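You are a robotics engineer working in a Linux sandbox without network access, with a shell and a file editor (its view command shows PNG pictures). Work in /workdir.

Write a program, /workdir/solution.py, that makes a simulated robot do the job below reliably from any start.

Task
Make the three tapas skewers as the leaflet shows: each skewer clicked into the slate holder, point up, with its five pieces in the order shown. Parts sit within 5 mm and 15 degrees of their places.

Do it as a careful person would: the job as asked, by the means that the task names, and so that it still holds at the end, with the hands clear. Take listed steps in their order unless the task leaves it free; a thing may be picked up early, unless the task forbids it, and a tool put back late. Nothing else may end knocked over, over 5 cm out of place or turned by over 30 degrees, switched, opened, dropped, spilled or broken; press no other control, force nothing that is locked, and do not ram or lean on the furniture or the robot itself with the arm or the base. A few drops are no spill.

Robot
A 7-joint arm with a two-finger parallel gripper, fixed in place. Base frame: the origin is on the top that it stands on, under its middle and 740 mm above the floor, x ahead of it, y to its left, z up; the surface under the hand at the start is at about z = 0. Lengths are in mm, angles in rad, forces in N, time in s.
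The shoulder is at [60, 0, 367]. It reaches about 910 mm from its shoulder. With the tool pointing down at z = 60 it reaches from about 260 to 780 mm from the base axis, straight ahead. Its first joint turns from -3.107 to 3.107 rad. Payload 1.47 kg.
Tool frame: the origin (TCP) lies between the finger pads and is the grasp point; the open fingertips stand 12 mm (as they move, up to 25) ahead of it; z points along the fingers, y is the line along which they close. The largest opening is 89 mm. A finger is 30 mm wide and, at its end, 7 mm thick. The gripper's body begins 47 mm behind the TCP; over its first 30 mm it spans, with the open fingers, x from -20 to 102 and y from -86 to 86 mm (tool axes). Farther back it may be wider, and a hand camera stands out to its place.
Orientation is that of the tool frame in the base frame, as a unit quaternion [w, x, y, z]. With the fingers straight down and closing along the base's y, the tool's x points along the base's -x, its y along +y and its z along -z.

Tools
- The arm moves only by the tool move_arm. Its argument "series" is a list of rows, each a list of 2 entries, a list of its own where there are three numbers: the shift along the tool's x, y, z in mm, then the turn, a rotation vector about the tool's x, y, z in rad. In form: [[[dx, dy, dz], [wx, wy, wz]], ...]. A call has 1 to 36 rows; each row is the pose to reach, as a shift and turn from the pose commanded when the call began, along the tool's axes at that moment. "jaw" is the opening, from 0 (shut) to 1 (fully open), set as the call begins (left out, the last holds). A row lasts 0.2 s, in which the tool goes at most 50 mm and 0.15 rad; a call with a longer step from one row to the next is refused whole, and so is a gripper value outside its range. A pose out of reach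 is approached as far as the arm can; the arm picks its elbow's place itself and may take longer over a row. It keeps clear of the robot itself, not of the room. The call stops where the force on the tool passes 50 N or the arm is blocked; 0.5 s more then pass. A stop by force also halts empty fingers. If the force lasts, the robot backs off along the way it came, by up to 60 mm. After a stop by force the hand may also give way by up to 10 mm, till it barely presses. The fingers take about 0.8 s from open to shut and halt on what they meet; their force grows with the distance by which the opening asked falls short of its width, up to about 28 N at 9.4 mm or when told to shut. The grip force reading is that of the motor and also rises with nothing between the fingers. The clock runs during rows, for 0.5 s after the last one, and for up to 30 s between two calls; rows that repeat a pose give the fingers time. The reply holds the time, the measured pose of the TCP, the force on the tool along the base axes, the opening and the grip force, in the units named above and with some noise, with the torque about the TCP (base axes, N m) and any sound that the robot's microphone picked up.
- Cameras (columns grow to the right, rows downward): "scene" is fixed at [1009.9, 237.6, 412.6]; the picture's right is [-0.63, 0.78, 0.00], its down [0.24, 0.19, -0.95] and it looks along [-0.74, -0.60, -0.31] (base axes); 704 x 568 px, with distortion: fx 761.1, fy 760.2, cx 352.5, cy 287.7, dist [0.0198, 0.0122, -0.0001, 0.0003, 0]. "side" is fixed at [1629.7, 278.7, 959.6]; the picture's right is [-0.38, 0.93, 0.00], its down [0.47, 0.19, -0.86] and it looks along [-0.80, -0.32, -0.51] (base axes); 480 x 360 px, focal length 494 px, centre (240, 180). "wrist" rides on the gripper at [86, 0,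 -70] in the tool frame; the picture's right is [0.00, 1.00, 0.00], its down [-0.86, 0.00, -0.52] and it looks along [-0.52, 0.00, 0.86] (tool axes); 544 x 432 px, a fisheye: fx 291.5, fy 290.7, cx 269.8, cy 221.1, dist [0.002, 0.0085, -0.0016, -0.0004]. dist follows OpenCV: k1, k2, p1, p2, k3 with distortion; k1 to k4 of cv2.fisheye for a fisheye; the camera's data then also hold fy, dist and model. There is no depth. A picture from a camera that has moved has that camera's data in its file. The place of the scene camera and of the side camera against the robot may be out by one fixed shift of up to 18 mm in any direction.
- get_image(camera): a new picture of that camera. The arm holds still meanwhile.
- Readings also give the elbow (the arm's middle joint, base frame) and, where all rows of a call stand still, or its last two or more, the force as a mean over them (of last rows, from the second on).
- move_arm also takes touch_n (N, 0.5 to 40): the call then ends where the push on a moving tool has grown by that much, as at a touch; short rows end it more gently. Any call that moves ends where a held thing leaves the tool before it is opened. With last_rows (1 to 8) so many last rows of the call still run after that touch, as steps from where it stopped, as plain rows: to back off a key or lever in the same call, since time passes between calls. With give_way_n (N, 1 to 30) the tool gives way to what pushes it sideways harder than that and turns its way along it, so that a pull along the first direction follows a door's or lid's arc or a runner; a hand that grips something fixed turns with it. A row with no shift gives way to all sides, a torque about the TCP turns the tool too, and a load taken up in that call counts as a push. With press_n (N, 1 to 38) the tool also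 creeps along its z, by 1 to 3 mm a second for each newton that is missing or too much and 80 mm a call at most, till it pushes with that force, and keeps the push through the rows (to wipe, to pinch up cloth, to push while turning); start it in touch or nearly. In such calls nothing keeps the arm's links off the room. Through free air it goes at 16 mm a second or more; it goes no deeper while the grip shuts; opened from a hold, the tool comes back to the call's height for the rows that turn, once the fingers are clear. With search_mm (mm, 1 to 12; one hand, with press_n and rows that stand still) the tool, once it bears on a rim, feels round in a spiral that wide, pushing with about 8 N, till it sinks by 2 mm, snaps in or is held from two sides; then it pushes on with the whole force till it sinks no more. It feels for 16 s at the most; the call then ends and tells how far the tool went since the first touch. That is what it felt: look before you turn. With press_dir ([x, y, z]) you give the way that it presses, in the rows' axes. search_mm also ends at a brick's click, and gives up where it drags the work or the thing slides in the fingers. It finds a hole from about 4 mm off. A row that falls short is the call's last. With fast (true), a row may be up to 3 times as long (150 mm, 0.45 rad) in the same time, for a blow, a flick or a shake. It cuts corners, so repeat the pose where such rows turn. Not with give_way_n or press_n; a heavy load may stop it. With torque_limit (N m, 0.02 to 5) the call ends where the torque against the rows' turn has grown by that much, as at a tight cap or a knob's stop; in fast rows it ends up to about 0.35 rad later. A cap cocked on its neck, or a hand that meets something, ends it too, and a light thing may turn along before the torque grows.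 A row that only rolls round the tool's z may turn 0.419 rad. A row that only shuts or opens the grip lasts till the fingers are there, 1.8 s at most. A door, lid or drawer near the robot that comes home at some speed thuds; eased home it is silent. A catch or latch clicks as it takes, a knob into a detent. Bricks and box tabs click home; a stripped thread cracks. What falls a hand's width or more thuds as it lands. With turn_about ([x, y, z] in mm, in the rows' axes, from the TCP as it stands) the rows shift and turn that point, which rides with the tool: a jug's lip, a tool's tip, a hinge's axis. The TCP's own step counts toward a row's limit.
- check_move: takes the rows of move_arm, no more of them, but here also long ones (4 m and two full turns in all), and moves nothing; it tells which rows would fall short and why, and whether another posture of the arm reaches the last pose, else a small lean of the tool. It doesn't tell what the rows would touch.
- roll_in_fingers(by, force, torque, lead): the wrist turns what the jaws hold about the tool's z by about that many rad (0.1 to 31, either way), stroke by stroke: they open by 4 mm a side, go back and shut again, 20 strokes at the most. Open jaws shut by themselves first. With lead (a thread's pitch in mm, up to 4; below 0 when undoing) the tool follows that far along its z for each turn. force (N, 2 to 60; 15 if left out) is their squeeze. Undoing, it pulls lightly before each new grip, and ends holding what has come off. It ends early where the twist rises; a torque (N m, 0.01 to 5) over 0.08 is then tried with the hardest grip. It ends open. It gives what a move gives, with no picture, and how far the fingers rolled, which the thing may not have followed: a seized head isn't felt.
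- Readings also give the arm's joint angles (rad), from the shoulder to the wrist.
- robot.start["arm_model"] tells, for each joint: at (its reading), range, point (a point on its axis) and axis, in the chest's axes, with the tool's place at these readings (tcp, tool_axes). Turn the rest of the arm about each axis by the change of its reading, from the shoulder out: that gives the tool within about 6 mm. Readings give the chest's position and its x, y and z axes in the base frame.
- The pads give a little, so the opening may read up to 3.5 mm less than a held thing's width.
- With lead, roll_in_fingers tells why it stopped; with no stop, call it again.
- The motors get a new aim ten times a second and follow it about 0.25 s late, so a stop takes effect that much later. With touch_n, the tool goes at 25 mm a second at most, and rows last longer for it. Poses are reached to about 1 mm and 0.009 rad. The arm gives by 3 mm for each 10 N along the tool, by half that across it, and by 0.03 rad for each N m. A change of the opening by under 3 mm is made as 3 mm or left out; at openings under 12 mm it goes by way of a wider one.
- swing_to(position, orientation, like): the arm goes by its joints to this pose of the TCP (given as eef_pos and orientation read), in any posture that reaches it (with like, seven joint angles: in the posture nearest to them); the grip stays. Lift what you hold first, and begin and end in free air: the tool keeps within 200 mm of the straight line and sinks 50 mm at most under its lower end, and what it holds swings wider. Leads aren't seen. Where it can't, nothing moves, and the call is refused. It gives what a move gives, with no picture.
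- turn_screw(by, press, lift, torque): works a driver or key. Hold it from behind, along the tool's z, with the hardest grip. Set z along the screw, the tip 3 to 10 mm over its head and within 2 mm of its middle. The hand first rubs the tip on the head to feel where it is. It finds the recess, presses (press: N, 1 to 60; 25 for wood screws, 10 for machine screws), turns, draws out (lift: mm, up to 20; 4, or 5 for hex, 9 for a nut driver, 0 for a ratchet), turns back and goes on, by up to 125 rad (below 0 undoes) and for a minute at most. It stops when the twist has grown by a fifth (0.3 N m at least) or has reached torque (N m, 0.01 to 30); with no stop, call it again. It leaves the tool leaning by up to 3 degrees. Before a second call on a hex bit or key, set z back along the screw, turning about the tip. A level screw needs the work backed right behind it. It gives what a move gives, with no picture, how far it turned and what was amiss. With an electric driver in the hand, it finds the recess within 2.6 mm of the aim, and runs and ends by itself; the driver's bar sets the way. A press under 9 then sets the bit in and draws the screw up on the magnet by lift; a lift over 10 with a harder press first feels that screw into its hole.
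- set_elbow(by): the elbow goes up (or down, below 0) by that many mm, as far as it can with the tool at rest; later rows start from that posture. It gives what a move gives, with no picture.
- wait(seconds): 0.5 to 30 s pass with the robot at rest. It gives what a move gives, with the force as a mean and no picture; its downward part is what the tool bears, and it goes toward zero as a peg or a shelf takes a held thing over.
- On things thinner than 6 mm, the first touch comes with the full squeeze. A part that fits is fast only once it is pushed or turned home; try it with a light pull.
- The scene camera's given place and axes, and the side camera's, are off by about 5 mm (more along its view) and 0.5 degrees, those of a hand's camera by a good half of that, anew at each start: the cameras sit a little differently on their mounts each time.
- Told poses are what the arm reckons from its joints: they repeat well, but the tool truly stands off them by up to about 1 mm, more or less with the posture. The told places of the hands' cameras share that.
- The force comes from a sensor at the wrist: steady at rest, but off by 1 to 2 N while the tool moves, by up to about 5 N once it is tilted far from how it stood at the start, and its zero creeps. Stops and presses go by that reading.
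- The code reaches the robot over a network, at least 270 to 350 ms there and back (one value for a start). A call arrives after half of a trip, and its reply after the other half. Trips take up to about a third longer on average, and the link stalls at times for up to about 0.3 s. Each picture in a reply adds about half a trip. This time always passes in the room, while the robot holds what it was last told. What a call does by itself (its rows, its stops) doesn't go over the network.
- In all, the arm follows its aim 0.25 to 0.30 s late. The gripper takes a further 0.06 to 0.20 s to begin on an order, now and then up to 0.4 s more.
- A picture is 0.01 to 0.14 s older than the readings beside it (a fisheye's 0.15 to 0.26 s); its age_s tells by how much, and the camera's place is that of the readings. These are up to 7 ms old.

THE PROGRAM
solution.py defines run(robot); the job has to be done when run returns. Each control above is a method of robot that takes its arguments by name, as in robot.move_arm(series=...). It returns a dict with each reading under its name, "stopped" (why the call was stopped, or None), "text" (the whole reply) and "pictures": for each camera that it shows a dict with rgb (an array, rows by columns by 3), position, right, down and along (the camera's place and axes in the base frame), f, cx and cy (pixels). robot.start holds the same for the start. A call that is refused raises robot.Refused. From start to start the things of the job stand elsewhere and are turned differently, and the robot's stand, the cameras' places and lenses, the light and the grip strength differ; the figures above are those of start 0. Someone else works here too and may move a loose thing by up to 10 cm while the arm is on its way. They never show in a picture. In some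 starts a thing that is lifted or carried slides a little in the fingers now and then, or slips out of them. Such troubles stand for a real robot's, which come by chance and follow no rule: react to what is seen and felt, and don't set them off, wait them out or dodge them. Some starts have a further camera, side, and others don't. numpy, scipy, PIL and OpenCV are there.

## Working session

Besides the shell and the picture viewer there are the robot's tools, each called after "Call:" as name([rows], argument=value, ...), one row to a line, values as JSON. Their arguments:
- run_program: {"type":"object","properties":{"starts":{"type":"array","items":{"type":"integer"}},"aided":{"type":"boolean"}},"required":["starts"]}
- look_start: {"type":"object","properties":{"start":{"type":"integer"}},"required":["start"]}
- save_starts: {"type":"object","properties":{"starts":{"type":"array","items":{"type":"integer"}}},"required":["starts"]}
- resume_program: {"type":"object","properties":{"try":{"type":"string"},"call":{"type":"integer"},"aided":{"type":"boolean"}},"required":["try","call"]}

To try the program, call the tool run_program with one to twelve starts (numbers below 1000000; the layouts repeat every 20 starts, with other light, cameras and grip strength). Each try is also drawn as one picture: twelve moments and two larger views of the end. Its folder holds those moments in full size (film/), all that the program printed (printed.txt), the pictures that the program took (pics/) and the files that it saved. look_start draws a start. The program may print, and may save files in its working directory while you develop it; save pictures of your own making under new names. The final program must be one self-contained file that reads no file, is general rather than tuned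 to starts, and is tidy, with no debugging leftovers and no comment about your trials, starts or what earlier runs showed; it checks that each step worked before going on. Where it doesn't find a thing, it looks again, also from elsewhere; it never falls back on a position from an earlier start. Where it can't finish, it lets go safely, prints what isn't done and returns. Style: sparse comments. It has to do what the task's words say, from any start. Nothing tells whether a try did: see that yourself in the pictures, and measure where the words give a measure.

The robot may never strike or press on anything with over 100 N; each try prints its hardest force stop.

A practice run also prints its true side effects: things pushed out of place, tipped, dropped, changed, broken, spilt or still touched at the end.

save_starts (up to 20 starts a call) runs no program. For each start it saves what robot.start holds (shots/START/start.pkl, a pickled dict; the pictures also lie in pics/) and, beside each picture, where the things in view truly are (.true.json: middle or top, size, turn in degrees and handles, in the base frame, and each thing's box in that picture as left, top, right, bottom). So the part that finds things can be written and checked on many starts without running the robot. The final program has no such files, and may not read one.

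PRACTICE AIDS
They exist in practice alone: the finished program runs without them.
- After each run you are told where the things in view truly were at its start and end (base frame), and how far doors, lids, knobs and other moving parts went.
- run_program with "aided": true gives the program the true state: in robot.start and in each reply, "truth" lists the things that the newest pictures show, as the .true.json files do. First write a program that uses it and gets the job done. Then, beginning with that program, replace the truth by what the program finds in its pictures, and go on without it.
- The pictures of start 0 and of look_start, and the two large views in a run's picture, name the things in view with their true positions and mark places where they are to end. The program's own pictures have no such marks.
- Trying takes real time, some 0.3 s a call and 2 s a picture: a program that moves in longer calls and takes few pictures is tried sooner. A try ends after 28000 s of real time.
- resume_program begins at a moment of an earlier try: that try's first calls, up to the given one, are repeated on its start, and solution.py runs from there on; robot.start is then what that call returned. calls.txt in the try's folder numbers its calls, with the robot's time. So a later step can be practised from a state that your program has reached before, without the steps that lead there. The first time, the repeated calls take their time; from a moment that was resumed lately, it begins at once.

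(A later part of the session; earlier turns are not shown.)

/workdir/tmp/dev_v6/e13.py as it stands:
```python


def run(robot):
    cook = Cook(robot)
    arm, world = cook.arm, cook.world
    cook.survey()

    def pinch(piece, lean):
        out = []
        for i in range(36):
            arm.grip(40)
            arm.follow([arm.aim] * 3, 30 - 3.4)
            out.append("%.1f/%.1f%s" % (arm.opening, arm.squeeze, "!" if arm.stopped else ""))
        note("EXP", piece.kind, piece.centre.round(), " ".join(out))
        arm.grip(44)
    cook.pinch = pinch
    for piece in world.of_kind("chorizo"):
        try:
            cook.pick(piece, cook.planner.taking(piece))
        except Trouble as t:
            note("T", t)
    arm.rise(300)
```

```bash
cd /workdir && sed -n 900,1415p solution.py
```

```text
            return self.surface(point) < SOCKET_TOP < self.surface(view.on_level(point, self.holder.top[2] + 3))

        return [view for view in showing(views, point) if not hidden(view) and self.shows(view)(point, 2)]

    def ground(self, view, spot):
        """The level on which a thing rests that shows at this spot."""
        level = self.surface(view.on_level(spot, self.holder.top[2] + 10))
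        return level if level > SOCKET_TOP else self.surface(spot)

    def observe(self, view):
        """Brings the pieces up to date where the picture shows them well."""
        shown, found = self.shows(view), []
        for spot, tint in blobs(view, 0.15):
            if shown(spot) and apart(spot, self.holder.top) < RANGE:
                level = self.ground(view, spot)
                fits = [Piece(kind, view.on_level(spot, level + SHAPES[kind].height / 2)).standing([view])
                        for kind in FOODS if resembles(tint, kind)]
                found += [piece for piece in fits if piece.merit > 0.42 and piece.outline > 0.33]
        kept = [piece for piece in self.pieces if piece.kind in FOODS
                and (not shown(piece.centre) or piece.colour_misfit(view) < 2.5)]
        self.pieces = self.of_kind("skewer")
        for piece in sorted(found, key=lambda piece: -piece.merit) + kept:
            if all(apart(piece.centre, other.centre) > 15 for other in self.pieces):
                self.pieces.append(piece)

    def suspect(self, views, kind):
        """Takes the likeliest of the unexplained blobs for the missing things of a kind."""
        def unexplained(piece, others):
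            return all(apart(piece.centre, other.centre) > 13 for other in others)

        def likeliest(pieces):
            return sorted(pieces, key=lambda piece: 0.15 * self.doubts(piece) + 0.12 * piece.off_colour - piece.outline)

        hints, fits = [], []
        for view in views:
            shown = self.shows(view)
            for spot, tint in blobs(view, 0.1):
                if shown(spot, 2) and apart(spot, self.holder.top) < RANGE and resembles(tint, kind):
                    hint = Piece(kind, view.on_level(spot, self.ground(view, spot) + SHAPES[kind].radius))
                    if unexplained(hint, self.pieces):
                        hints.append(hint if kind == "skewer" else hint.standing([view]))
        for hint in likeliest(hints):
            if len(fits) < 12 and unexplained(hint, fits) and (clear := self.clear_views(views, hint.centre)):
                fits.append(hint.resting(clear[:3], hint.centre[2] - hint.shape.radius))
        for piece in likeliest(fits):
            if self.missing(kind) and piece.merit > 0.05 and unexplained(piece, self.pieces):
                self.pieces.append(piece)

    def bears(self, views, index, kind):
        """Whether the pictures show such a piece on top of what the skewer is known to bear."""
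        centre = self.stack_top(index) + UP * SHAPES[kind].height / 2
        if not (near := showing(views, centre)):
            return False
        top = Piece(kind, centre, yawed(self.holder.yaw)).standing(near[:3], 1.0)
        return top.outline > 0.33 and top.off_colour < 2.6 and apart(top.centre, centre) < 4.5


LEANS = (-12, 0, 12, 25, 38, 52, 65)
# put_lean: the lean at which the thing is to be set down again.
Grasp = namedtuple("Grasp", "pose opening merit put_lean")


def room(pose, opening, cloud):
    """Clearance on the way straight down to the pose."""
    return clearance([pose.shifted(h * UP) for h in (0, 10, 22, 36, 55, 80, 105, 135, 165, 200)], opening, cloud)


class Planner:
    def __init__(self, arm, world):
        self.arm, self.world = arm, world

    def pose(self, point, azimuth, lean=LEAN):
        """The azimuth is counted so that the wrist need not pass its stop."""
        middle = self.arm.facing(point) + 40
        return Pose(point, middle + wrap(azimuth - middle), lean)

    def square(self, point):
        return self.pose(point, self.world.holder.yaw + 90)

    def best(self, grasps, cloud):
        """The grasp with the roomiest way down that the arm can do with ease, or None."""
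        arm, roomy, best, eases = self.arm, [], None, {}
        for (pose, width, merit, put_lean), slack in itertools.product(grasps, (16, 8)):
            gap = room(pose, width + slack, cloud)
            if gap > 4 and (gap := min(gap, clearance([pose], width, cloud))) > 4:
                merit -= 0.02 * abs(pose.azimuth - self.square(pose.point).azimuth) + 0.3 * (16 - slack)
                merit -= 3 * (pose.azimuth < arm.facing(pose.point))
                roomy.append(Grasp(pose, width + slack, merit + min(gap, 14), put_lean))
        for grasp in sorted(roomy, key=lambda grasp: -grasp.merit):
            if best and grasp.merit < best.merit:
                break
            key = round(grasp.pose.azimuth), grasp.pose.lean
            if key not in eases:
                eases[key] = arm.ease([grasp.pose, grasp.pose.at(CRUISE)], cloud)
            merit = grasp.merit - 30 * max(0.35 - eases[key], 0)
            if eases[key] > 0.03 and (not best or merit > best.merit):
                best = grasp._replace(merit=merit)
        return best

    def taking(self, piece, leans=(LEAN,), offsets=(0,)):
        """A grasp low down or as high as the thing may be held; a standing skewer is pinched just over its handle."""
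        height, skewer = 2 * piece.extent(UP), piece.kind == "skewer"
        lifts = [2.5, height - 7 if piece.upright and not piece.rounded else height / 2 - 4]
        if skewer:
            lifts = [height + 1.5 if piece.upright else 1.5]
        step = 10 if piece.upright and piece.kind != "cheese" else 180 if skewer else 90
        azimuths = bearing(piece.frame[:, 1]) + 90 + np.arange(0, 360, step)
        grasps = []
        for azimuth, lean, lift, offset in itertools.product(azimuths, leans, lifts, offsets):
            if offset == 0 or abs(lean) < 20:
                pose = self.pose(piece.foot + lift * UP + offset * heading(azimuth), azimuth, lean)
                cost = 0.5 * (lift - lifts[0]) + 0.05 * abs(lean - LEAN) + 0.3 * abs(offset)
                cost += 25 * self.world.dented(piece, azimuth)
                grasps.append(Grasp(pose, 2 * piece.extent(pose.R[:, 1]), -cost, lean))
        return self.best(grasps, self.world.obstacles(but=piece))

    def shifting(self, piece):
        return self.taking(piece, LEANS[:-1], (0, -7, 7))

    def righting(self, piece):
        """A grasp after which a change of the lean alone stands a fallen thing up."""
        axis, skewer = piece.frame[:, 2], piece.kind == "skewer"
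        if skewer:
            spot, turns, leans, allowed = [-5, 0, 29], [0], [LEANS[-1] - np.degrees(np.arccos(axis[2]))], 1
        else:
            spot, turns, leans, allowed = [-8, 0, 21.5], [0, 180], LEANS, 15 if piece.rounded else 30
        grasps = []
        for by, lean in itertools.product(turns, leans):
            pose = self.pose(piece.centre, bearing(axis) + by, lean).holding(spot, piece.centre)
            x, _, z = axis @ pose.R
            ideal = LEANS[3] + wrap(np.degrees(np.arctan2(x, -z)) - LEANS[3], 180)
            put_lean = np.clip(ideal, LEANS[0], LEANS[-1])
            if abs(ideal - put_lean) < allowed:
                grasps.append(Grasp(pose, 2 * piece.shape.radius, -0.3 * abs(ideal - put_lean), put_lean))
        return self.best(grasps, self.world.obstacles(but=piece))

    def viewing(self, piece, offset):
        """A pose for a close look, with the hand set off by so much ahead and to the left."""
        poses = [(self.pose(piece.foot + yawed(azimuth) @ [*offset, height], azimuth), height)
                 for azimuth in self.arm.facing(piece.foot) + np.arange(0, 181, 30) for height in (50, 120, CRUISE)]
        return self.best([Grasp(pose, FULL_OPENING - 16, -height / 20, LEAN) for pose, height in poses],
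                         self.world.obstacles())

    def putting(self, held, lean):
        """A pose that sets the held thing down in the open, by choice on a tray, and the thing as it will rest."""
        world, cloud = self.world, self.world.obstacles()
        spots = world.holder.top + lattice((-400, -130, 0), (400, 140, 0), 25) @ yawed(world.holder.yaw).T
        spots[:, 2] = [world.surface(spot) for spot in spots]
        gaps = np.array([(apart(cloud[:, :3], spot) - cloud[:, 3]).min() for spot in spots])
        reaches, bare = apart(spots, self.arm.model.foot), spots[:, 2] == world.table
        costs = np.abs(reaches - 450) + 100 * bare - 4 * np.minimum(gaps, 55)
        for spot in [spots[i] for i in np.argsort(costs) if gaps[i] > 25][:60]:
            grasps = []
            for azimuth in range(0, 360, 20):
                pose = self.pose(spot, azimuth, lean)
                pose = pose.shifted(spot - held.moved(pose.p, pose.R).foot)
                balls = held.moved(pose.p, pose.R).balls()
                if (cdist(balls[:, :3], cloud[:, :3]) - balls[:, 3:] - cloud[:, 3]).min() > 6:
                    grasps.append(Grasp(pose, 2 * held.extent(ACROSS), 0.0, lean))
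            while (way := self.best(grasps, cloud)) and way.merit > 3:
                thing = held.moved(way.pose.p, way.pose.R)
                if abs(thing.frame[2, 2]) > 0.8:
                    thing = Piece(held.kind, spot + UP * held.shape.height / 2, yawed(way.pose.azimuth))
                if self.taking(thing) if thing.upright else self.righting(thing):
                    return way.pose, thing
                grasps = [grasp for grasp in grasps if grasp.pose is not way.pose]
        raise Trouble(f"there is no free spot to set the {held.kind} down")


# x, y and z against the holder's top, swivel and lean.
OUTLOOKS = [(0, -40, 260, 0, 5), (-240, -30, 250, -50, 20), (-130, -20, 230, -40, 38), (0, 0, 185, 0, 38),
            (60, 20, 200, -80, 20), (280, 0, 190, -70, 15), (200, -40, 200, -30, 38)]
# How far a held thing may have slid down in the fingers.
SLIDE = 110.0
TAPS = np.vstack([np.zeros((2, 3))] + [1.2 * k * heading(np.arange(0, 360, 60 / k)) for k in (1, 2)])


class Cook:
    def __init__(self, robot):
        self.arm, self.world = Arm(robot), World()
        self.planner, self.mishaps = Planner(self.arm, self.world), (Trouble, robot.Refused)
        # The held thing is a Piece in the tool's frame.
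        self.held, self.put_lean, self.surveys = None, LEAN, 0

    # Moving

    def must(self, arrived):
        if not arrived:
            raise Trouble(self.arm.stopped.split(";")[0] or "a pose is out of reach")

    def cross(self, goal, width, ease=-np.inf):
        """Up, across and down; false where that way is blocked or leaves the arm less ease."""
        arm, cloud = self.arm, self.world.obstacles()
        for z in np.arange(CRUISE + 60 * bool(self.held and self.held.kind == "skewer"), OVERHEAD, 30.0):
            up, over = arm.pose.at(max(z, arm.pose.point[2])), goal.at(max(z, goal.point[2]))
            across = [up] + up.toward(over, 20)
            if clearance(across, max(arm.opening, width or 0), cloud) > 10 and arm.ease(across[::4], cloud) > ease:
                if width is not None and arm.pose.point[2] < CRUISE - 15:
                    self.must(arm.go(up))
                arrived = arm.go(up, over, goal, width=width)
                self.must(not arm.stopped)
                return arrived
        return False

    def travel(self, goal, width=None):
        """The empty hand goes by the joints where the elbow has strayed, or would in a long twist."""
        arm = self.arm
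        direct = arm.pose and (self.held or not arm.elbow_out and abs(goal.azimuth - arm.pose.azimuth) < 85)
        if not (direct and self.cross(goal, width, 0.02)):
            facing = arm.facing(goal.point)
            self.must(arm.swing(facing, np.clip(goal.azimuth - facing, -120, 120)))
            self.must(self.cross(goal, width))

    def descend(self, pose):
        self.must(self.arm.go(pose.shifted(30 * UP)))
        self.arm.go(pose, step=5, touch_n=3)
        self.must(np.linalg.norm(self.arm.p - pose.p) < 2.5)

    # Looking

    def outlook(self, holder, x, y, z, swivel, lean):
        pose = self.planner.pose(holder.place(x, y, z), holder.yaw + 90 + swivel, lean)
        self.must(self.arm.go(pose) or not self.arm.stopped)
        return self.arm.look()

    def find_holder(self):
        """Looks round till the dots show, and then makes sure of them from above."""
        arm = self.arm
        for facing in arm.facing(arm.p) + np.array([0, -40, 40, -80, 80, -120, 120]):
            if abs(facing) < 135 and arm.swing(facing, 120) and (holder := spot_holder(arm.look())):
                if holder := spot_holder(self.outlook(holder, *OUTLOOKS[0])):
                    return holder
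        if not self.world.holder:
            raise Trouble("the holder is not found")
        self.must(arm.swing(arm.facing(self.world.holder.top), 120))
        return self.world.holder

    def survey(self):
        """Looks the whole place over, from other places each time."""
        arm, holder, views = self.arm, self.world.holder, []
        self.must(arm.rise(OVERHEAD + FINGERTIP))
        arm.grip(FULL_OPENING)
        if not holder or self.surveys % 3 == 0:
            holder = self.find_holder()
        else:
            self.must(arm.swing(arm.facing(holder.top), 120))
        aside = 35 * np.sin(2.0 * self.surveys)
        self.surveys += 1
        for x, *rest in OUTLOOKS:
            views.append(self.outlook(holder, x + aside, *rest))
        arm.mount, holder = calibrate(views, holder)
        table = holder.top + lattice((-90, 65, -32), (90, 100, -32), 8) @ yawed(holder.yaw).T
        seen = [view.at(view.rgb, table)[view.at(view.free, table) > 0.99] for view in views]
        arm.white = np.median(np.vstack(seen), axis=0)
        for view in views:
            view.remount(arm.mount)
            view.white = arm.white
        self.world.survey(views, holder)

    def drift(self, view):
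        """How far the holder shows off its known place from this posture."""
        seen = [(dot, dot_place(view, dot)) for dot in self.world.holder.dots()]
        shifts = [place - dot for dot, place in seen if place is not None]
        if len(shifts) < 2 or np.linalg.norm(shifts, axis=1).max() > 3:
            raise Trouble("the holder is not where it was")
        return np.mean(shifts, axis=0)

    def examine(self, piece):
        """What the doubtful thing is and how it rests, from close pictures."""
        world, views = self.world, []
        for offset in ((0, 0), (-70, 95), (-125, 0), (-70, -95)):
            if way := self.planner.viewing(piece, offset):
                self.travel(way.pose, way.opening)
                views.append(self.arm.look())
        world.forget(piece)
        views, fits = world.clear_views(views, piece.centre), []
        if views:
            tint = np.median(np.vstack([piece.tints(view) for view in views]), axis=0)
            fits = [Piece(kind, piece.centre).resting(views, world.surface(piece.centre))
                    for kind in SHAPES if kind == piece.kind or resembles(tint, kind)]
        best = max((fit for fit in fits if fit.outline > 0.2), key=lambda fit: fit.merit, default=None)
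        if not best or best.merit < 0.08:
            world.dismissed.append(piece.centre)
            raise Trouble(f"the {piece.kind} is not where it seemed to be")
        best.examined = True
        world.pieces.append(best)
        return best

    def in_hand(self, view):
        """The held piece as the picture shows it."""
        arm, held = self.arm, self.held
        squash = np.clip(arm.opening / 2 / held.extent(ACROSS), 0.8, 1)
        known, axes = held.moved(arm.p, arm.R), yawed(arm.pose.azimuth)
        frame = arm.R * [1, squash, 1] @ held.frame

        def place(tries):
            return known.centre + tries * [1, 1, 0] @ axes.T, np.repeat(frame[None], len(tries), axis=0)

        piece = known.fitted([view], place, [2.5, 0.5, 0.0], 100, 6)
        return piece

    # Holding

    def holds(self):
        """Whether the fingers still feel their thing; a piece too soft to be felt is looked for."""
        arm = self.arm
        if self.held and self.held.kind == "skewer":
            self.held = self.held if arm.opening > 1.5 else None
        elif self.held and arm.squeeze < 0.6 and arm.pose:
            seen = self.in_hand(arm.look())
            self.held = self.held if seen.outline > 0.2 and seen.off_colour < 4 else None
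        return bool(self.held)

    def must_hold(self):
        kind = self.held.kind
        if not self.holds():
            raise Trouble(f"the {kind} has slipped")

    def pinch(self, piece, put_lean):
        """Closes on a thing. One that only gives way is let go, to be taken across its dent."""
        arm, world, felt = self.arm, self.world, []
        held = Piece(piece.kind, arm.spot(piece.centre), arm.R.T @ piece.frame)
        width, bite = 2 * held.extent(ACROSS), piece.shape.bite + 0.3 * world.dented(piece, arm.pose.azimuth)
        for _ in range(3):
            arm.grip(width - bite)
            felt.append(arm.squeeze)
        if piece.kind in FOODS and np.mean(felt[1:]) < 0.3 * piece.shape.bite:
            world.dents.append((piece.centre, arm.pose.azimuth))
            return arm.grip(width + 8)
        self.held, self.put_lean = held, put_lean
        world.forget(piece)
        self.must_hold()

    def release(self):
        self.arm.grip(2 * self.held.extent(ACROSS) + 12)
        self.held = None

    def lift(self):
        if self.arm.pose:
            self.must(self.arm.go(self.arm.pose.shifted(25 * UP), step=10))

    def set_down(self):
        """Puts the held thing on a free spot."""
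        arm = self.arm
        pose, thing = self.planner.putting(self.held, self.put_lean)
        self.lift()
        self.travel(pose.shifted(SLIDE * UP))
        self.must_hold()
        arm.go(pose.shifted(-4 * UP), step=2, touch_n=2)
        self.release()
        self.world.pieces.append(thing)

    # Fetching

    def rearrange(self, piece):
        """Stands a fallen thing up, or moves one that is hemmed in into the open."""
        piece, planner = self.examine(piece), self.planner
        if piece.upright and planner.taking(piece):
            return
        grasp = None if piece.upright else planner.righting(piece)
        grasp = grasp or planner.shifting(piece)
        if not grasp:
            raise Trouble(f"the {piece.kind} cannot be reached")
        self.travel(grasp.pose.shifted(45 * UP), grasp.opening)
        self.descend(grasp.pose)
        self.pinch(piece, grasp.put_lean)
        if self.held:
            self.set_down()

    def pick(self, piece, grasp):
        """Takes a standing thing, unless a close look calls for another plan."""
        arm, world = self.arm, self.world
        self.travel(grasp.pose.shifted(45 * UP), grasp.opening)
        view = arm.look()
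        world.observe(view)
        found, seen = world.at(piece.centre), piece.standing([view], 1.5)
        if not found:
            if world.missing(piece.kind):
                raise Trouble(f"the {piece.kind} is gone from its place")
            return
        plain = found.kind == piece.kind and seen.confirms(piece, 3.0) and seen.mouth >= piece.shape.mouth
        if not plain and not piece.examined:
            return self.rearrange(found)
        twist = wrap(bearing(seen.frame[:, 0]) - grasp.pose.azimuth, 90) * (piece.kind == "cheese")
        pose = Pose(grasp.pose.point + seen.centre - piece.centre, grasp.pose.azimuth + twist)
        if room(pose, grasp.opening, world.obstacles(but=piece)) < 1:
            return
        self.descend(pose)
        if piece.kind in FOODS:
            seen = seen.standing([arm.look()], 1.5)
            if not seen.confirms(piece, 4.5):
                raise Trouble(f"the {piece.kind} is not between the fingers")
        self.pinch(Piece(piece.kind, seen.centre, yawed(pose.azimuth)), LEAN)

    def fetch(self, kind, place):
        """Ends with such a thing upright in the leaning hand: one that is at the place already, or the handiest."""
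        world = self.world
        for _ in range(8):
            pieces = [piece for piece in world.of_kind(kind) if apart(piece.centre, place) < 6] or world.of_kind(kind)
            if not pieces:
                raise Trouble(f"no {kind} is found")
            plans = [(piece, grasp) for piece in pieces if piece.upright and (grasp := self.planner.taking(piece))]
            if plans:
                self.pick(*max(plans, key=lambda plan: plan[1].merit - 20 * world.doubts(plan[0])))
            else:
                self.rearrange(min(pieces, key=world.doubts))
            if self.held:
                return
        raise Trouble(f"no {kind} could be taken")

    # The job

    def enter(self, mouth):
        """Feels on the rim how far the skewer has slid, then taps round the mouth till it sinks in."""
        arm = self.arm
        end, rim = self.held.centre - arm.R[2] * HANDLE_LENGTH / 2, mouth + 7 * heading(arm.pose.azimuth + 90)
        self.must(arm.bring(end, rim + SLIDE * UP))
        arm.bring(end, rim - 5 * UP, step=2.5, touch_n=3)
        slid = arm.R[2] * max(arm.where(end)[2] - rim[2], 0)
        end, self.held.centre = end - slid, self.held.centre - slid
        self.must(arm.bring(end, rim + 4 * UP))
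        for tap in TAPS:
            self.must_hold()
            self.must(arm.bring(end, mouth + tap + 3 * UP))
            arm.bring(end, mouth + tap - (SEAT_DEPTH + 3) * UP, step=2.5, touch_n=5)
            if arm.where(end)[2] < mouth[2] - 7:
                return self.must_hold()
        raise Trouble("the skewer does not enter the hole")

    def set_skewer(self, index):
        arm, world = self.arm, self.world
        hole = world.holder.hole(index)
        above = self.planner.square(hole + UP * (HANDLE_LENGTH + SLIDE + 3))
        self.fetch("skewer", hole)
        if apart(arm.where(self.held.centre), hole) > 6:
            self.lift()
            self.travel(above)
            self.must_hold()
            arm.snapped = False
            self.enter(hole + self.drift(arm.look()))
        for force in (14, 24, 32, 38, 38):
            if not arm.snapped:
                arm.press(force, 5)
        arm.press(2, 4)
        self.release()
        self.must(arm.go(arm.pose.at(above.point[2])))
        if not arm.snapped:
            raise Trouble("the skewer does not click in")
        seated = Piece("skewer", hole + UP * (HANDLE_LENGTH / 2 - SEAT_DEPTH))
        seen = seated.standing([arm.look()], 1.0)
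        if not seen.confirms(seated, 3.0):
            raise Trouble("the skewer is not seen in its hole")
        world.stacks[index] = []

    def thread(self, index, layer):
        arm, world, kind = self.arm, self.world, ORDERS[index][layer]
        if len(world.stacks[index]) > layer:
            return
        point, half = world.point_of(index), UP * SHAPES[kind].height / 2
        self.fetch(kind, point)
        self.travel(self.planner.square(point + 25 * UP))
        self.must_hold()
        view = arm.look()
        drift, self.held.centre = self.drift(view), (self.in_hand(view).centre - arm.p) @ arm.R
        spot = self.held.centre
        self.must(arm.bring(spot, point + drift + half + 18 * UP))
        arm.bring(spot, world.stack_top(index) + drift + half + 2 * UP, step=5, touch_n=2.5)
        if arm.where(spot)[2] > point[2] - half[2]:
            raise Trouble(f"the {kind} does not pass the point")
        self.release()
        self.must(arm.go(arm.pose.at(CRUISE - 15)))
        if not world.bears([arm.look()], index, kind):
            raise Trouble(f"the {kind} is not seen on the skewer")
        world.stacks[index].append(kind)

    def insist(self, step, *arguments):
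        """Tries a step till it works; after a mishap it empties the hand and looks round anew."""
        for attempt in range(8):
            try:
                if self.holds():
                    self.set_down()
                if attempt or not self.world.holder:
                    self.survey()
                return step(*arguments)
            except self.mishaps as mishap:
                print("Mishap:", mishap)
                reason = mishap
        raise Trouble(reason)

    def work(self):
        for index in range(len(ORDERS)):
            self.insist(self.set_skewer, index)
        for layer, index in itertools.product(range(len(ORDERS[0])), range(len(ORDERS))):
            self.insist(self.thread, index, layer)

    def finish(self):
        """Empties the hand, takes it clear and tells what isn't done."""
        try:
            if self.holds():
                self.set_down()
            self.arm.rise(OVERHEAD)
        except self.mishaps as mishap:
            print("The hand is not clear:", mishap)
        for index, (colour, order) in enumerate(RECIPES.items()):
            lacking = order[len(self.world.stacks[index]):] if index in self.world.stacks else ["skewer"] + order
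            if lacking:
                print(f"Not done at the {colour} dot:", ", ".join(lacking))


def run(robot):
    cook = Cook(robot)
    try:
        cook.work()
    except Trouble as trouble:
        print("Given up:", trouble)
    cook.finish()
```

```bash
cd /workdir && ls runs | tail -20; ls runs/044* | head -30; cat tmp/lg.sh; cat dev/dbg.py
```

```text
039_start107
039_start108
039_start109
040_start102
040_start103
041_start102
042_start103
043_start102
043_start103
043_start16
044_start110
044_start111
044_start112
044_start113
044_start114
044_start115
044_start116
044_start117
044_start118
044_start119
runs/044_start110:
calls.txt
film
film.png
pics
printed.txt
solution.py

runs/044_start111:
calls.txt
film
film.png
pics
printed.txt
solution.py

runs/044_start112:
calls.txt
film
film.png
pics
printed.txt
solution.py

runs/044_start113:
calls.txt
film
film.png
pics
printed.txt
#!/bin/bash
# lg.sh run from to
sed -n "$2,$3p" /workdir/runs/$1/log.txt | grep -v "^   blob" | sed -E "s/ q \[[^]]*\]//; s/\['mean force[^']*'\]//; s/; the commanded pose.*//; s/move_ //" | cut -c1-${4:-190}


import pickle as _pickle, time as _time
np.set_printoptions(precision=1, suppress=True, linewidth=200)
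_LOG = open("log.txt", "w")
_META, _TAG, _TRUTH = [], [""], {}
_STD = ('time_s', 'eef_pos', 'orientation', 'wrist_force', 'wrist_torque', 'opening', 'grasp_force', 'joint angles',
        'elbow', 'chest position', 'chest axes', "joints allow a turn about the tool's z of")


def note(*a):
    print(*a, file=_LOG)
    _LOG.flush()


def tag(*a):
    _TAG[0] = " ".join(str(x) for x in a)
    note("##", _TAG[0])


class _Spy:
    def __init__(self, robot):
        self._r, self.start, self.n, self.last = robot, robot.start, 0, robot.start

    def __getattr__(self, name):
        def call(**kw):
            try:
                r = getattr(self._r, name)(**kw)
            except self._r.Refused as e:
                note("REFUSED", name, e)
                raise
            self.n += 1
            if name == "get_image":
                _META.append(dict(tag=_TAG[0], cam=kw["camera"], truth=r.get("truth"), p=self.last["eef_pos"],
                                  quat=self.last["orientation"], opening=self.last["opening"], n=self.n))
                _pickle.dump(_META, open("meta.pkl", "wb"))
                if r.get("truth") is not None:
                    _TRUTH["now"] = r["truth"]
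                note(self.n, "pic", len(_META) - 1, kw["camera"])
            elif name == "check_move":
                note(self.n, "check", {k: v for k, v in r.items() if k in ("text", "stopped")}, list(r))
            else:
                self.last = r
                extra = [l for l in r["text"].split("\n") if l.split(":")[0] not in _STD]
                note(self.n, name[:5], len(kw.get("series", [])), {k: np.round(v, 2).tolist() for k, v in kw.items() if k not in ("series", "like", "orientation", "position")} or "",
                     "t", r["time_s"], "p", r["eef_pos"], "F", r["wrist_force"], "o", r["opening"], r["grasp_force"],
                     "q", np.array(r["joint angles"]), r["stopped"] or "", extra or "")
            return r
        return getattr(self._r, name) if name == "Refused" else call


_run = run


def run(robot):
    _run(_Spy(robot))
```

```bash
cd /workdir && for s in 110 115 117 118; do echo == $s; cat runs/044_start$s/printed.txt | cut -c1-200; wc -l runs/044_start$s/calls.txt; done; head -30 runs/044_start110/calls.txt | cut -c1-200; ls runs/044_start110/pics | wc -l
```

```text
== 110
Mishap: stopped in row 19: the held thing left the tool
Mishap: the held thing left the tool
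Mishap: the chorizo has slipped
Mishap: stopped in row 7: the held thing left the tool
Mishap: the gherkin cannot be reached
Mishap: the gherkin cannot be reached
Mishap: the gherkin cannot be reached
Mishap: the gherkin cannot be reached
Mishap: the gherkin cannot be reached
Mishap: the gherkin cannot be reached
Mishap: the gherkin cannot be reached
Mishap: the gherkin cannot be reached
Given up: the gherkin cannot be reached
Not done at the red dot: black olive, green olive
Not done at the yellow dot: cheese, tomato
Not done at the white dot: gherkin, green olive, black olive
528 runs/044_start110/calls.txt
== 115
Mishap: stopped in row 6: the held thing left the tool
Mishap: stopped in row 24: the held thing left the tool
428 runs/044_start115/calls.txt
== 117
Mishap: stopped in row 8: the held thing left the tool
Mishap: stopped in row 6: the held thing left the tool
394 runs/044_start117/calls.txt
== 118
Mishap: stopped in row 8: the held thing left the tool
376 runs/044_start118/calls.txt
1 0.9 s move_arm
2 2.2 s move_arm
3 7.6 s swing_to
4 7.9 s get_image
5 10.8 s move_arm
6 11.2 s get_image
7 12.7 s move_arm
8 13.0 s get_image
9 15.8 s move_arm
10 16.1 s get_image
11 17.9 s move_arm
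12 18.2 s get_image
13 20.7 s move_arm
14 21.0 s get_image
15 24.6 s move_arm
16 24.9 s get_image
17 27.5 s move_arm
18 27.8 s get_image
19 30.4 s move_arm
20 30.8 s get_image
21 43.0 s move_arm
22 43.3 s get_image
23 45.0 s move_arm
24 47.2 s move_arm
25 49.1 s move_arm
26 50.3 s move_arm
27 51.6 s move_arm
28 53.3 s move_arm
29 57.4 s move_arm
30 57.7 s get_image
342
```

View /workdir/runs/044_start110/film.png

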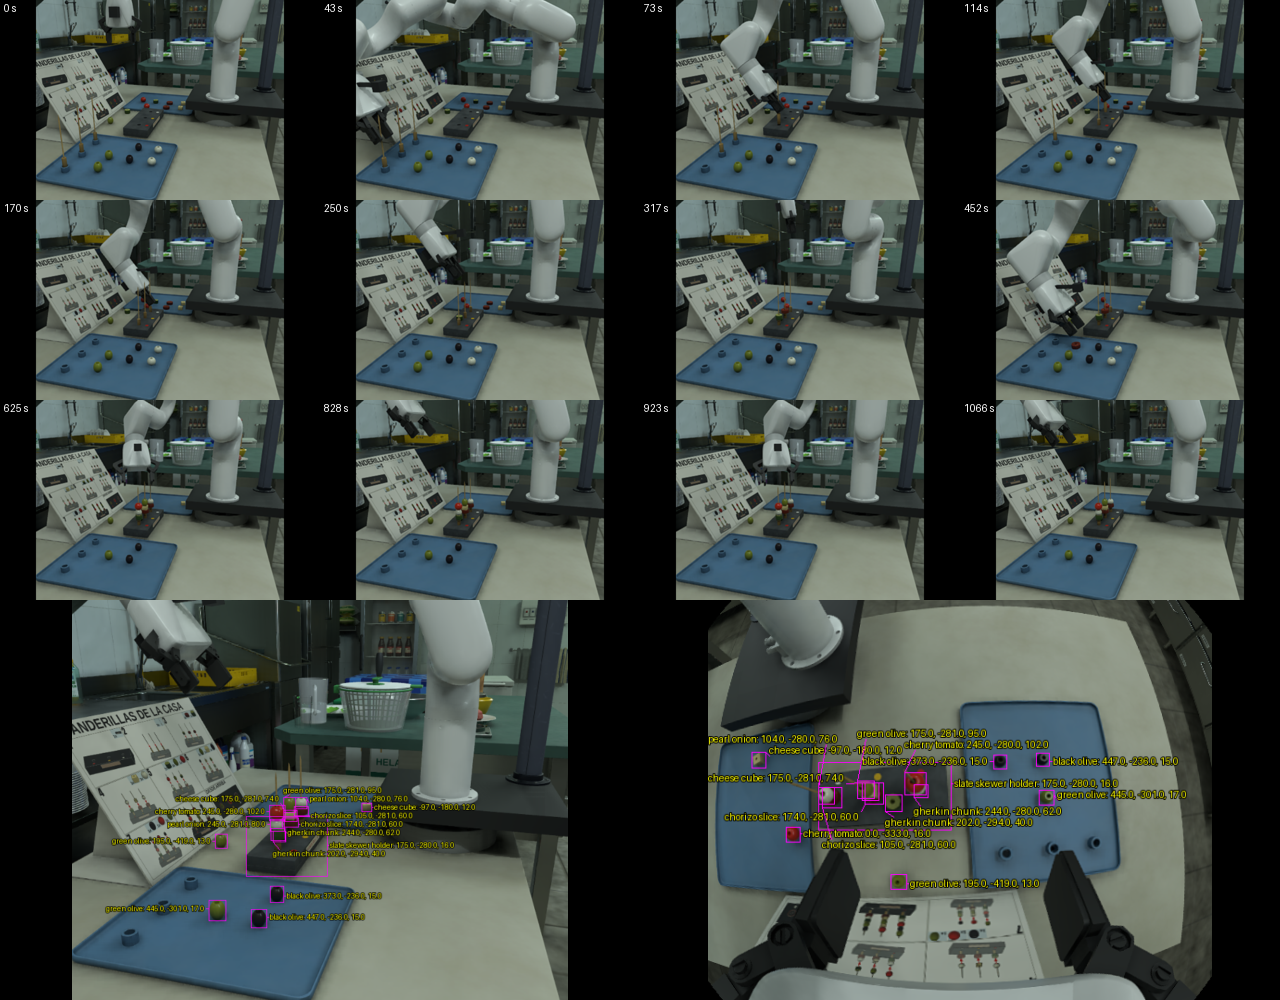

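```bash
cd /workdir && cp solution.py tmp/final_v7.py && ./build.sh dev && grep -n '#D$' dev/p*.py | wc -l && cat dev/e12.py dev/e13.py dev/e14.py
```

```text
1503 solution.py
32


KN = {'gherkin chunk': 'gherkin', 'pearl onion': 'onion', 'cherry tomato': 'tomato', 'black olive': 'black olive', 'green olive': 'green olive', 'chorizo slice': 'chorizo', 'cheese cube': 'cheese'}
_job = run


def run(robot):
    cook = Cook(robot)
    arm, world = cook.arm, cook.world
    cook.survey()
    rng = np.random.default_rng(int(arm.white[0] * 10))
    kinds = ["tomato", "onion", "tomato", "black olive", "onion"]
    for kind in kinds:
        try:
            cook.fetch(str(kind), np.zeros(3))
            cook.lift()
            pose, thing = cook.planner.putting(cook.held, LEAN if kind == "skewer" else -12)
            side = rng.choice([-1, 1])
            point = pose.point + [*rng.uniform(-15, 15, 2), 0]
            cook.travel(Pose(point + UP * (8 if kind == "skewer" else 22), pose.azimuth, 38 + 18 * side if kind == "skewer" else -12))
            cook.release()
            world.pieces.append(thing)
        except cook.mishaps as t:
            print(kind, t)
            if cook.holds():
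                cook.set_down()
            cook.survey()
    arm.rise(330)
    robot.wait(seconds=2)
    arm.look()
    for t in _TRUTH["now"]:
        if t["name"] in KN and t["tilt"] > 5:
            note("FALLEN", t["name"], t["centre"], t["tilt"], t["yaw"])
    tag("JOB")
    cook.survey()
    try:
        cook.work()
    except Trouble as trouble:
        print("Given up:", trouble)
    cook.finish()


_pinch, _slides = Cook.pinch, [65.0, 95.0, 0.0, 40.0]


def _deep(self, piece, put_lean):
    if piece.kind == "skewer" and piece.upright and _slides:
        by = _slides.pop(0) * UP
        self.arm.go(self.arm.pose.shifted(by))
        self.world.forget(piece)
        piece = Piece(piece.kind, piece.centre + by, piece.frame)
        note("DEEP", by)
    return _pinch(self, piece, put_lean)


def _work(self):
    for index in range(3):
        self.insist(self.set_skewer, index)


Cook.pinch, Cook.work = _deep, _work


def run(robot):
    cook = Cook(robot)
    arm, world = cook.arm, cook.world
    for _ in range(3):
        try:
            cook.survey()
            break
        except Trouble as t:
            note("T", t)

    def pinch(piece, lean):
        out, target = {"long": [], "short": [], "mid": []}, 28.0
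        for i in range(45):
            way = list(out)[i % 3]
            arm.grip(target + 18)
            if way != "long":
                arm.grip(target + (3.3 if way == "short" else 6))
            arm.grip(target)
            hit = arm.stopped
            arm.grip(target)
            out[way].append("%.1f%s" % (arm.squeeze, "!" if hit or arm.stopped else ""))
            if arm.squeeze < 0.6:
                target -= 0.6
        for way in out:
            note("EXP", way, round(target, 1), " ".join(out[way]))
        arm.grip(44)
    cook.pinch = pinch
    for piece in world.of_kind("chorizo"):
        try:
            cook.pick(piece, cook.planner.taking(piece))
        except Trouble as t:
            note("T", t)
    arm.rise(300)
```

Call:
run_program(starts=[110,115,117], aided=true)

```text
start 110: the program ran to its end; ended at 682 s after 348 calls; force stops 0; side effects: none; picture: runs/045_start110/film.png
truly, at the start (base frame, mm): slate skewer holder middle [175.0, -280.0, 16.0], turned 180.0 degrees; gherkin chunk middle [68.0, -400.0, 8.0], turned -73.0 degrees; pearl onion middle [371.0, -172.0, 14.0], turned 180.0 degrees; cherry tomato middle [1.0, -332.0, 16.0], turned -102.0 degrees; black olive middle [373.0, -235.0, 15.0], turned 180.0 degrees; green olive middle [195.0, -419.0, 13.0], turned 11.0 degrees; chorizo slice middle [-23.0, -245.0, 10.0], turned 180.0 degrees; cheese cube middle [-29.0, -180.0, 12.0], turned 180.0 degrees; green olive middle [445.0, -300.0, 17.0], turned -163.0 degrees; cheese cube middle [-97.0, -180.0, 12.0], turned -163.0 degrees; cherry tomato middle [-90.0, -380.0, 16.0], turned -163.0 degrees; chorizo slice middle [-91.0, -245.0, 10.0], turned -163.0 degrees; pearl onion middle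 [439.0, -172.0, 14.0], turned -163.0 degrees; gherkin chunk middle [-89.0, -315.0, 12.0], turned -163.0 degrees; green olive middle [509.0, -300.0, 17.0], turned -146.0 degrees; black olive middle [447.0, -235.0, 15.0], turned -163.0 degrees
truly, at the end (base frame, mm): slate skewer holder middle [175.0, -280.0, 16.0], turned 180.0 degrees; gherkin chunk middle [105.0, -280.0, 94.0], turned 35.0 degrees; pearl onion middle [105.0, -281.0, 76.0], turned 174.0 degrees; cherry tomato middle [175.0, -281.0, 136.0], turned -31.0 degrees; black olive middle [244.0, -280.0, 125.0], turned 179.0 degrees; green olive middle [244.0, -280.0, 149.0], turned 129.0 degrees; chorizo slice middle [174.0, -280.0, 60.0], turned -99.0 degrees; cheese cube middle [174.0, -280.0, 74.0], turned 180.0 degrees; green olive middle [175.0, -279.0, 95.0], turned -158.0 degrees; cheese cube middle [174.0, -279.0, 116.0], turned -180.0 degrees; cherry tomato middle [244.0, -279.0, 102.0], turned -113.0 degrees; chorizo slice middle [105.0, -280.0, 60.0], turned -81.0 degrees; pearl onion middle [245.0, -280.0, 80.0], turned -159.0 degrees; gherkin chunk middle [245.0, -280.0, 62.0], turned -81.0 degrees; green olive middle [104.0, -280.0, 115.0], turned -154.0 degrees; black olive middle [104.0, -280.0, 139.0], turned -157.0 degrees
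Mishap: the chorizo is not between the fingers

start 115: the program ran to its end; ended at 913 s after 433 calls; force stops 0; side effects: none; picture: runs/045_start115/film.png
truly, at the start (base frame, mm): slate skewer holder middle [325.0, -280.0, 16.0], turned -180.0 degrees; gherkin chunk middle [165.0, -290.0, 12.0], turned -13.0 degrees; pearl onion middle [521.0, -172.0, 14.0], turned -180.0 degrees; cherry tomato middle [167.0, -411.0, 16.0], turned -119.0 degrees; black olive middle [523.0, -235.0, 15.0], turned -180.0 degrees; green olive middle [310.0, -394.0, 13.0], turned 123.0 degrees; chorizo slice middle [127.0, -245.0, 10.0], turned 180.0 degrees; cheese cube middle [121.0, -180.0, 12.0], turned 180.0 degrees; green olive middle [595.0, -300.0, 17.0], turned -163.0 degrees; cheese cube middle [53.0, -180.0, 12.0], turned -163.0 degrees; cherry tomato middle [60.0, -380.0, 16.0], turned -163.0 degrees; chorizo slice middle [59.0, -245.0, 10.0], turned -163.0 degrees; pearl onion middle [589.0, -172.0, 14.0], turned -163.0 degrees; gherkin chunk middle [61.0, -315.0, 12.0], turned -163.0 degrees; green olive middle [659.0, -300.0, 17.0], turned -146.0 degrees; black olive middle [597.0, -235.0, 15.0], turned -163.0 degrees
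truly, at the end (base frame, mm): slate skewer holder middle [325.0, -280.0, 16.0], turned -180.0 degrees; gherkin chunk middle [255.0, -280.0, 94.0], turned 47.0 degrees; pearl onion middle [395.0, -281.0, 80.0], turned -180.0 degrees; cherry tomato middle [325.0, -280.0, 136.0], turned 1.0 degrees; black olive middle [395.0, -279.0, 125.0], turned -168.0 degrees; green olive middle [395.0, -280.0, 149.0], turned -151.0 degrees; chorizo slice middle [325.0, -280.0, 60.0], turned -156.0 degrees; cheese cube middle [325.0, -280.0, 74.0], turned -180.0 degrees; green olive middle [325.0, -279.0, 95.0], turned -157.0 degrees; cheese cube middle [325.0, -280.0, 116.0], turned -180.0 degrees; cherry tomato middle [395.0, -279.0, 102.0], turned -157.0 degrees; chorizo slice middle [254.0, -281.0, 60.0], turned -106.0 degrees; pearl onion middle [255.0, -280.0, 76.0], turned -157.0 degrees; gherkin chunk middle [395.0, -280.0, 62.0], turned 157.0 degrees; green olive middle [255.0, -279.0, 115.0], turned -113.0 degrees; black olive middle [255.0, -279.0, 139.0], turned -158.0 degrees
Mishap: stopped in row 12: the held thing left the tool
Mishap: stopped in row 25: the held thing left the tool

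start 117: the program ran to its end; ended at 663 s after 327 calls; force stops 0; side effects: none; picture: runs/045_start117/film.png
truly, at the start (base frame, mm): slate skewer holder middle [325.0, -280.0, 16.0], turned -180.0 degrees; gherkin chunk middle [146.0, -333.0, 12.0], turned -112.0 degrees; pearl onion middle [521.0, -172.0, 14.0], turned -180.0 degrees; cherry tomato middle [256.0, -397.0, 12.0], turned -70.0 degrees; black olive middle [523.0, -235.0, 15.0], turned -180.0 degrees; green olive middle [352.0, -399.0, 13.0], turned 41.0 degrees; chorizo slice middle [127.0, -245.0, 10.0], turned 180.0 degrees; cheese cube middle [121.0, -180.0, 12.0], turned 180.0 degrees; green olive middle [595.0, -300.0, 17.0], turned -163.0 degrees; cheese cube middle [53.0, -180.0, 12.0], turned -163.0 degrees; cherry tomato middle [60.0, -380.0, 16.0], turned -163.0 degrees; chorizo slice middle [59.0, -245.0, 10.0], turned -163.0 degrees; pearl onion middle [589.0, -172.0, 14.0], turned -163.0 degrees; gherkin chunk middle [61.0, -315.0, 12.0], turned -163.0 degrees; green olive middle [659.0, -300.0, 17.0], turned -146.0 degrees; black olive middle [597.0, -235.0, 15.0], turned -163.0 degrees
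truly, at the end (base frame, mm): slate skewer holder middle [325.0, -280.0, 16.0], turned -180.0 degrees; gherkin chunk middle [395.0, -279.0, 62.0], turned -112.0 degrees; pearl onion middle [394.0, -281.0, 80.0], turned -179.0 degrees; cherry tomato middle [324.0, -279.0, 136.0], turned 39.0 degrees; black olive middle [395.0, -280.0, 125.0], turned -180.0 degrees; green olive middle [395.0, -279.0, 149.0], turned -67.0 degrees; chorizo slice middle [324.0, -280.0, 60.0], turned -141.0 degrees; cheese cube middle [326.0, -279.0, 74.0], turned 178.0 degrees; green olive middle [324.0, -279.0, 95.0], turned -157.0 degrees; cheese cube middle [324.0, -279.0, 116.0], turned 180.0 degrees; cherry tomato middle [394.0, -279.0, 102.0], turned -158.0 degrees; chorizo slice middle [255.0, -281.0, 60.0], turned -109.0 degrees; pearl onion middle [255.0, -279.0, 76.0], turned -157.0 degrees; gherkin chunk middle [254.0, -280.0, 94.0], turned 157.0 degrees; green olive middle [254.0, -280.0, 115.0], turned -112.0 degrees; black olive middle [255.0, -280.0, 139.0], turned -158.0 degrees
```

```bash
cd /workdir && wc -l solution.py && for s in 110 115; do echo == $s; grep -n "left the tool\|Mishap\|MISHAP\|not between" runs/045_start$s/log.txt | cut -c1-200; done
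```

```text
1503 solution.py
== 110
187:MISHAP the chorizo is not between the fingers
243:137 move_ 29 {'touch_n': 2.5} t 284.7 p [174.3, -285.1, 176.2] F [0.1, 0.0, 0.0] o 28.1 0.9 q [-1.6  0.2  0.3  2.2  0.1  1.3 -2.9] stopped in row 11: the held thing left the tool; the commanded po
== 115
186:111 move_ 13  t 233.0 p [324.4, -286.0, 232.1] F [-0.3, -0.1, -0.8] o 27.2 3.0 q [-1.9  0.5  1.   2.   0.   1.4 -2.4] stopped in row 12: the held thing left the tool; the commanded pose is now the
187:MISHAP stopped in row 12: the held thing left the tool
241:139 move_ 2 {'jaw': 0.31} t 306.7 p [-25.6, -388.9, 36.1] F [-0.3, 0.1, -0.2] o 27.7 0.0 q [-2.   0.8  0.3  1.8 -0.2  1.2 -3. ] stopped in row 2: the held thing left the tool; the commanded pose i
537:311 move_ 36  t 641.3 p [344.8, -340.3, 324.6] F [0.2, -0.5, -0.1] o 17.6 0.1 q [-0.5 -0.4 -0.4  2.7 -0.8  0.2  0.7] stopped in row 25: the held thing left the tool; the commanded pose is now the 
538:MISHAP stopped in row 25: the held thing left the tool
```

```bash
cd /workdir && grep -n '#D$' dev/p*.py | cut -c1-200; cat tmp/grips.py
```

```text
dev/p5_world.py:41:    note("leaflet", place, quality)  #D
dev/p5_world.py:77:            note("skewer?", near[fine.argmax()], round(fine.max(), 2))  #D
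dev/p5_world.py:106:                    note("handle", handle.centre, np.round([handle.outline, handle.off_colour], 2).tolist())  #D
dev/p5_world.py:243:            if piece.merit > 0.0: note("   suspect", piece.kind, piece.centre, piece.frame[:, 2], np.round([piece.merit, piece.outline, piece.mouth, piece.off_colour], 2).tolist())
dev/p5_world.py:253:        note("on skewer", top.centre - centre, round(bearing(top.frame[:, 0])), np.round([top.merit, top.outline, top.mouth, top.off_colour], 2).tolist())  #D
dev/p7_job.py:43:            note("swinging")  #D
dev/p7_job.py:64:            tag("search", facing)  #D
dev/p7_job.py:85:            tag("survey", (x, rest[0]))  #D
dev/p7_job.py:94:        note("cal", arm.mount * [1e3, 1e3, 1e3, 1, 1, 1], holder.top, round(holder.yaw, 2), arm.white)  #D
dev/p7_job.py:96:        note("world", len(self.world.pieces), [(p.kind, p.centre.round().tolist()) for p in self.world.pieces], self.world.stacks)  #D
dev/p7_job.py:102:        note("drift", np.round(shifts, 1).tolist())  #D
dev/p7_job.py:111:            tag("examine", piece.kind, *piece.centre.round(1))  #D
dev/p7_job.py:121:        for p in fits: note("   fit", p.kind, p.centre, p.frame[:, 2] * 100, np.round([p.merit, p.outline, p.mouth, p.off_colour], 2).tolist())  #D
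dev/p7_job.py:141:        note("in hand", (piece.centre - known.centre) @ axes, np.round([piece.merit, piece.outline, piece.mouth, piece.off_colour], 2).tolist())  #D
dev/p7_job.py:170:            note("DENT", felt)  #D
dev/p7_job.py:189:        tag("aside", thing.kind, thing.centre, round(pose.azimuth), round(pose.lean))  #D
dev/p7_job.py:208:        tag("rearrange", piece.kind, round(grasp.pose.azimuth), round(grasp.pose.lean), round(grasp.put_lean), round(grasp.merit, 1))  #D
dev/p7_job.py:218:        note("grasp", piece.centre, round(grasp.pose.azimuth), round(grasp.opening), round(grasp.pose.point[2] - piece.foot[2], 1), round(grasp.merit, 1))  #D
dev/p7_job.py:219:        tag("look", piece.kind)  #D
dev/p7_job.py:224:        note("seen", found and found.kind, seen.centre, np.round([seen.merit, seen.outline, seen.mouth, seen.off_colour], 2).tolist())  #D
dev/p7_job.py:238:            tag("between", piece.kind)  #D
dev/p7_job.py:240:            note("seen", seen.centre, np.round([seen.merit, seen.outline, seen.mouth, seen.off_colour], 2).tolist())  #D
dev/p7_job.py:269:        note("rim", arm.where(end) - rim)  #D
dev/p7_job.py:277:            note("tap", arm.where(end) - mouth)  #D
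dev/p7_job.py:284:        tag("skewer", index)  #D
dev/p7_job.py:297:                note("pressed", arm.pose.point - hole)  #D
dev/p7_job.py:303:        tag("seated", index)  #D
dev/p7_job.py:306:        note("seen", seen.centre - seated.centre, np.round([seen.merit, seen.outline, seen.mouth, seen.off_colour], 2).tolist())  #D
dev/p7_job.py:317:        tag("hover", kind, index)  #D
dev/p7_job.py:325:        note("down", arm.where(spot) - half - world.stack_top(index))  #D
dev/p7_job.py:330:        tag("check", kind, index)  #D
dev/p7_job.py:346:                note("MISHAP", mishap)  #D
import re,sys,glob,collections
R=collections.defaultdict(list)
for run in sys.argv[1:]:
    L=open(f'runs/{run}/log.txt').read().split('\n'); i=0
    while i<len(L):
        if L[i].startswith('## between'):
            kind=L[i][11:]; seq=[]; j=i+1
            while j<len(L) and not L[j].startswith('## between') and not L[j].startswith('## check') and not L[j].startswith('## look'):
                m=re.match(r"\d+ move_ (\d+) (\{.*?\})? ?t .* o ([\d.]+) ([\d.]+) q \[[^]]*\] (.*)",L[j])
                if m:
                    o,f=float(m[3]),float(m[4]); 
                    if 'jaw' in (m[2] or ''):
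                        if f>0.15 or o<float({'tomato':27,'chorizo':31,'onion':25,'gherkin':25,'cheese':21,'green olive':23,'black olive':21}[kind]): seq.append(f"{o}/{f}{'!' if 'left' in m[5] else ''}")
                    elif int(m[1])>3: seq.append(f"[{o}/{f}{'!' if 'left' in m[5] else ''}]")
                j+=1
            R[kind].append((run[-2:],seq[:-1]))
        i+=1
for k,v in R.items():
    print(k)
    for r,s in v: print('  ',r,' '.join(s))
```

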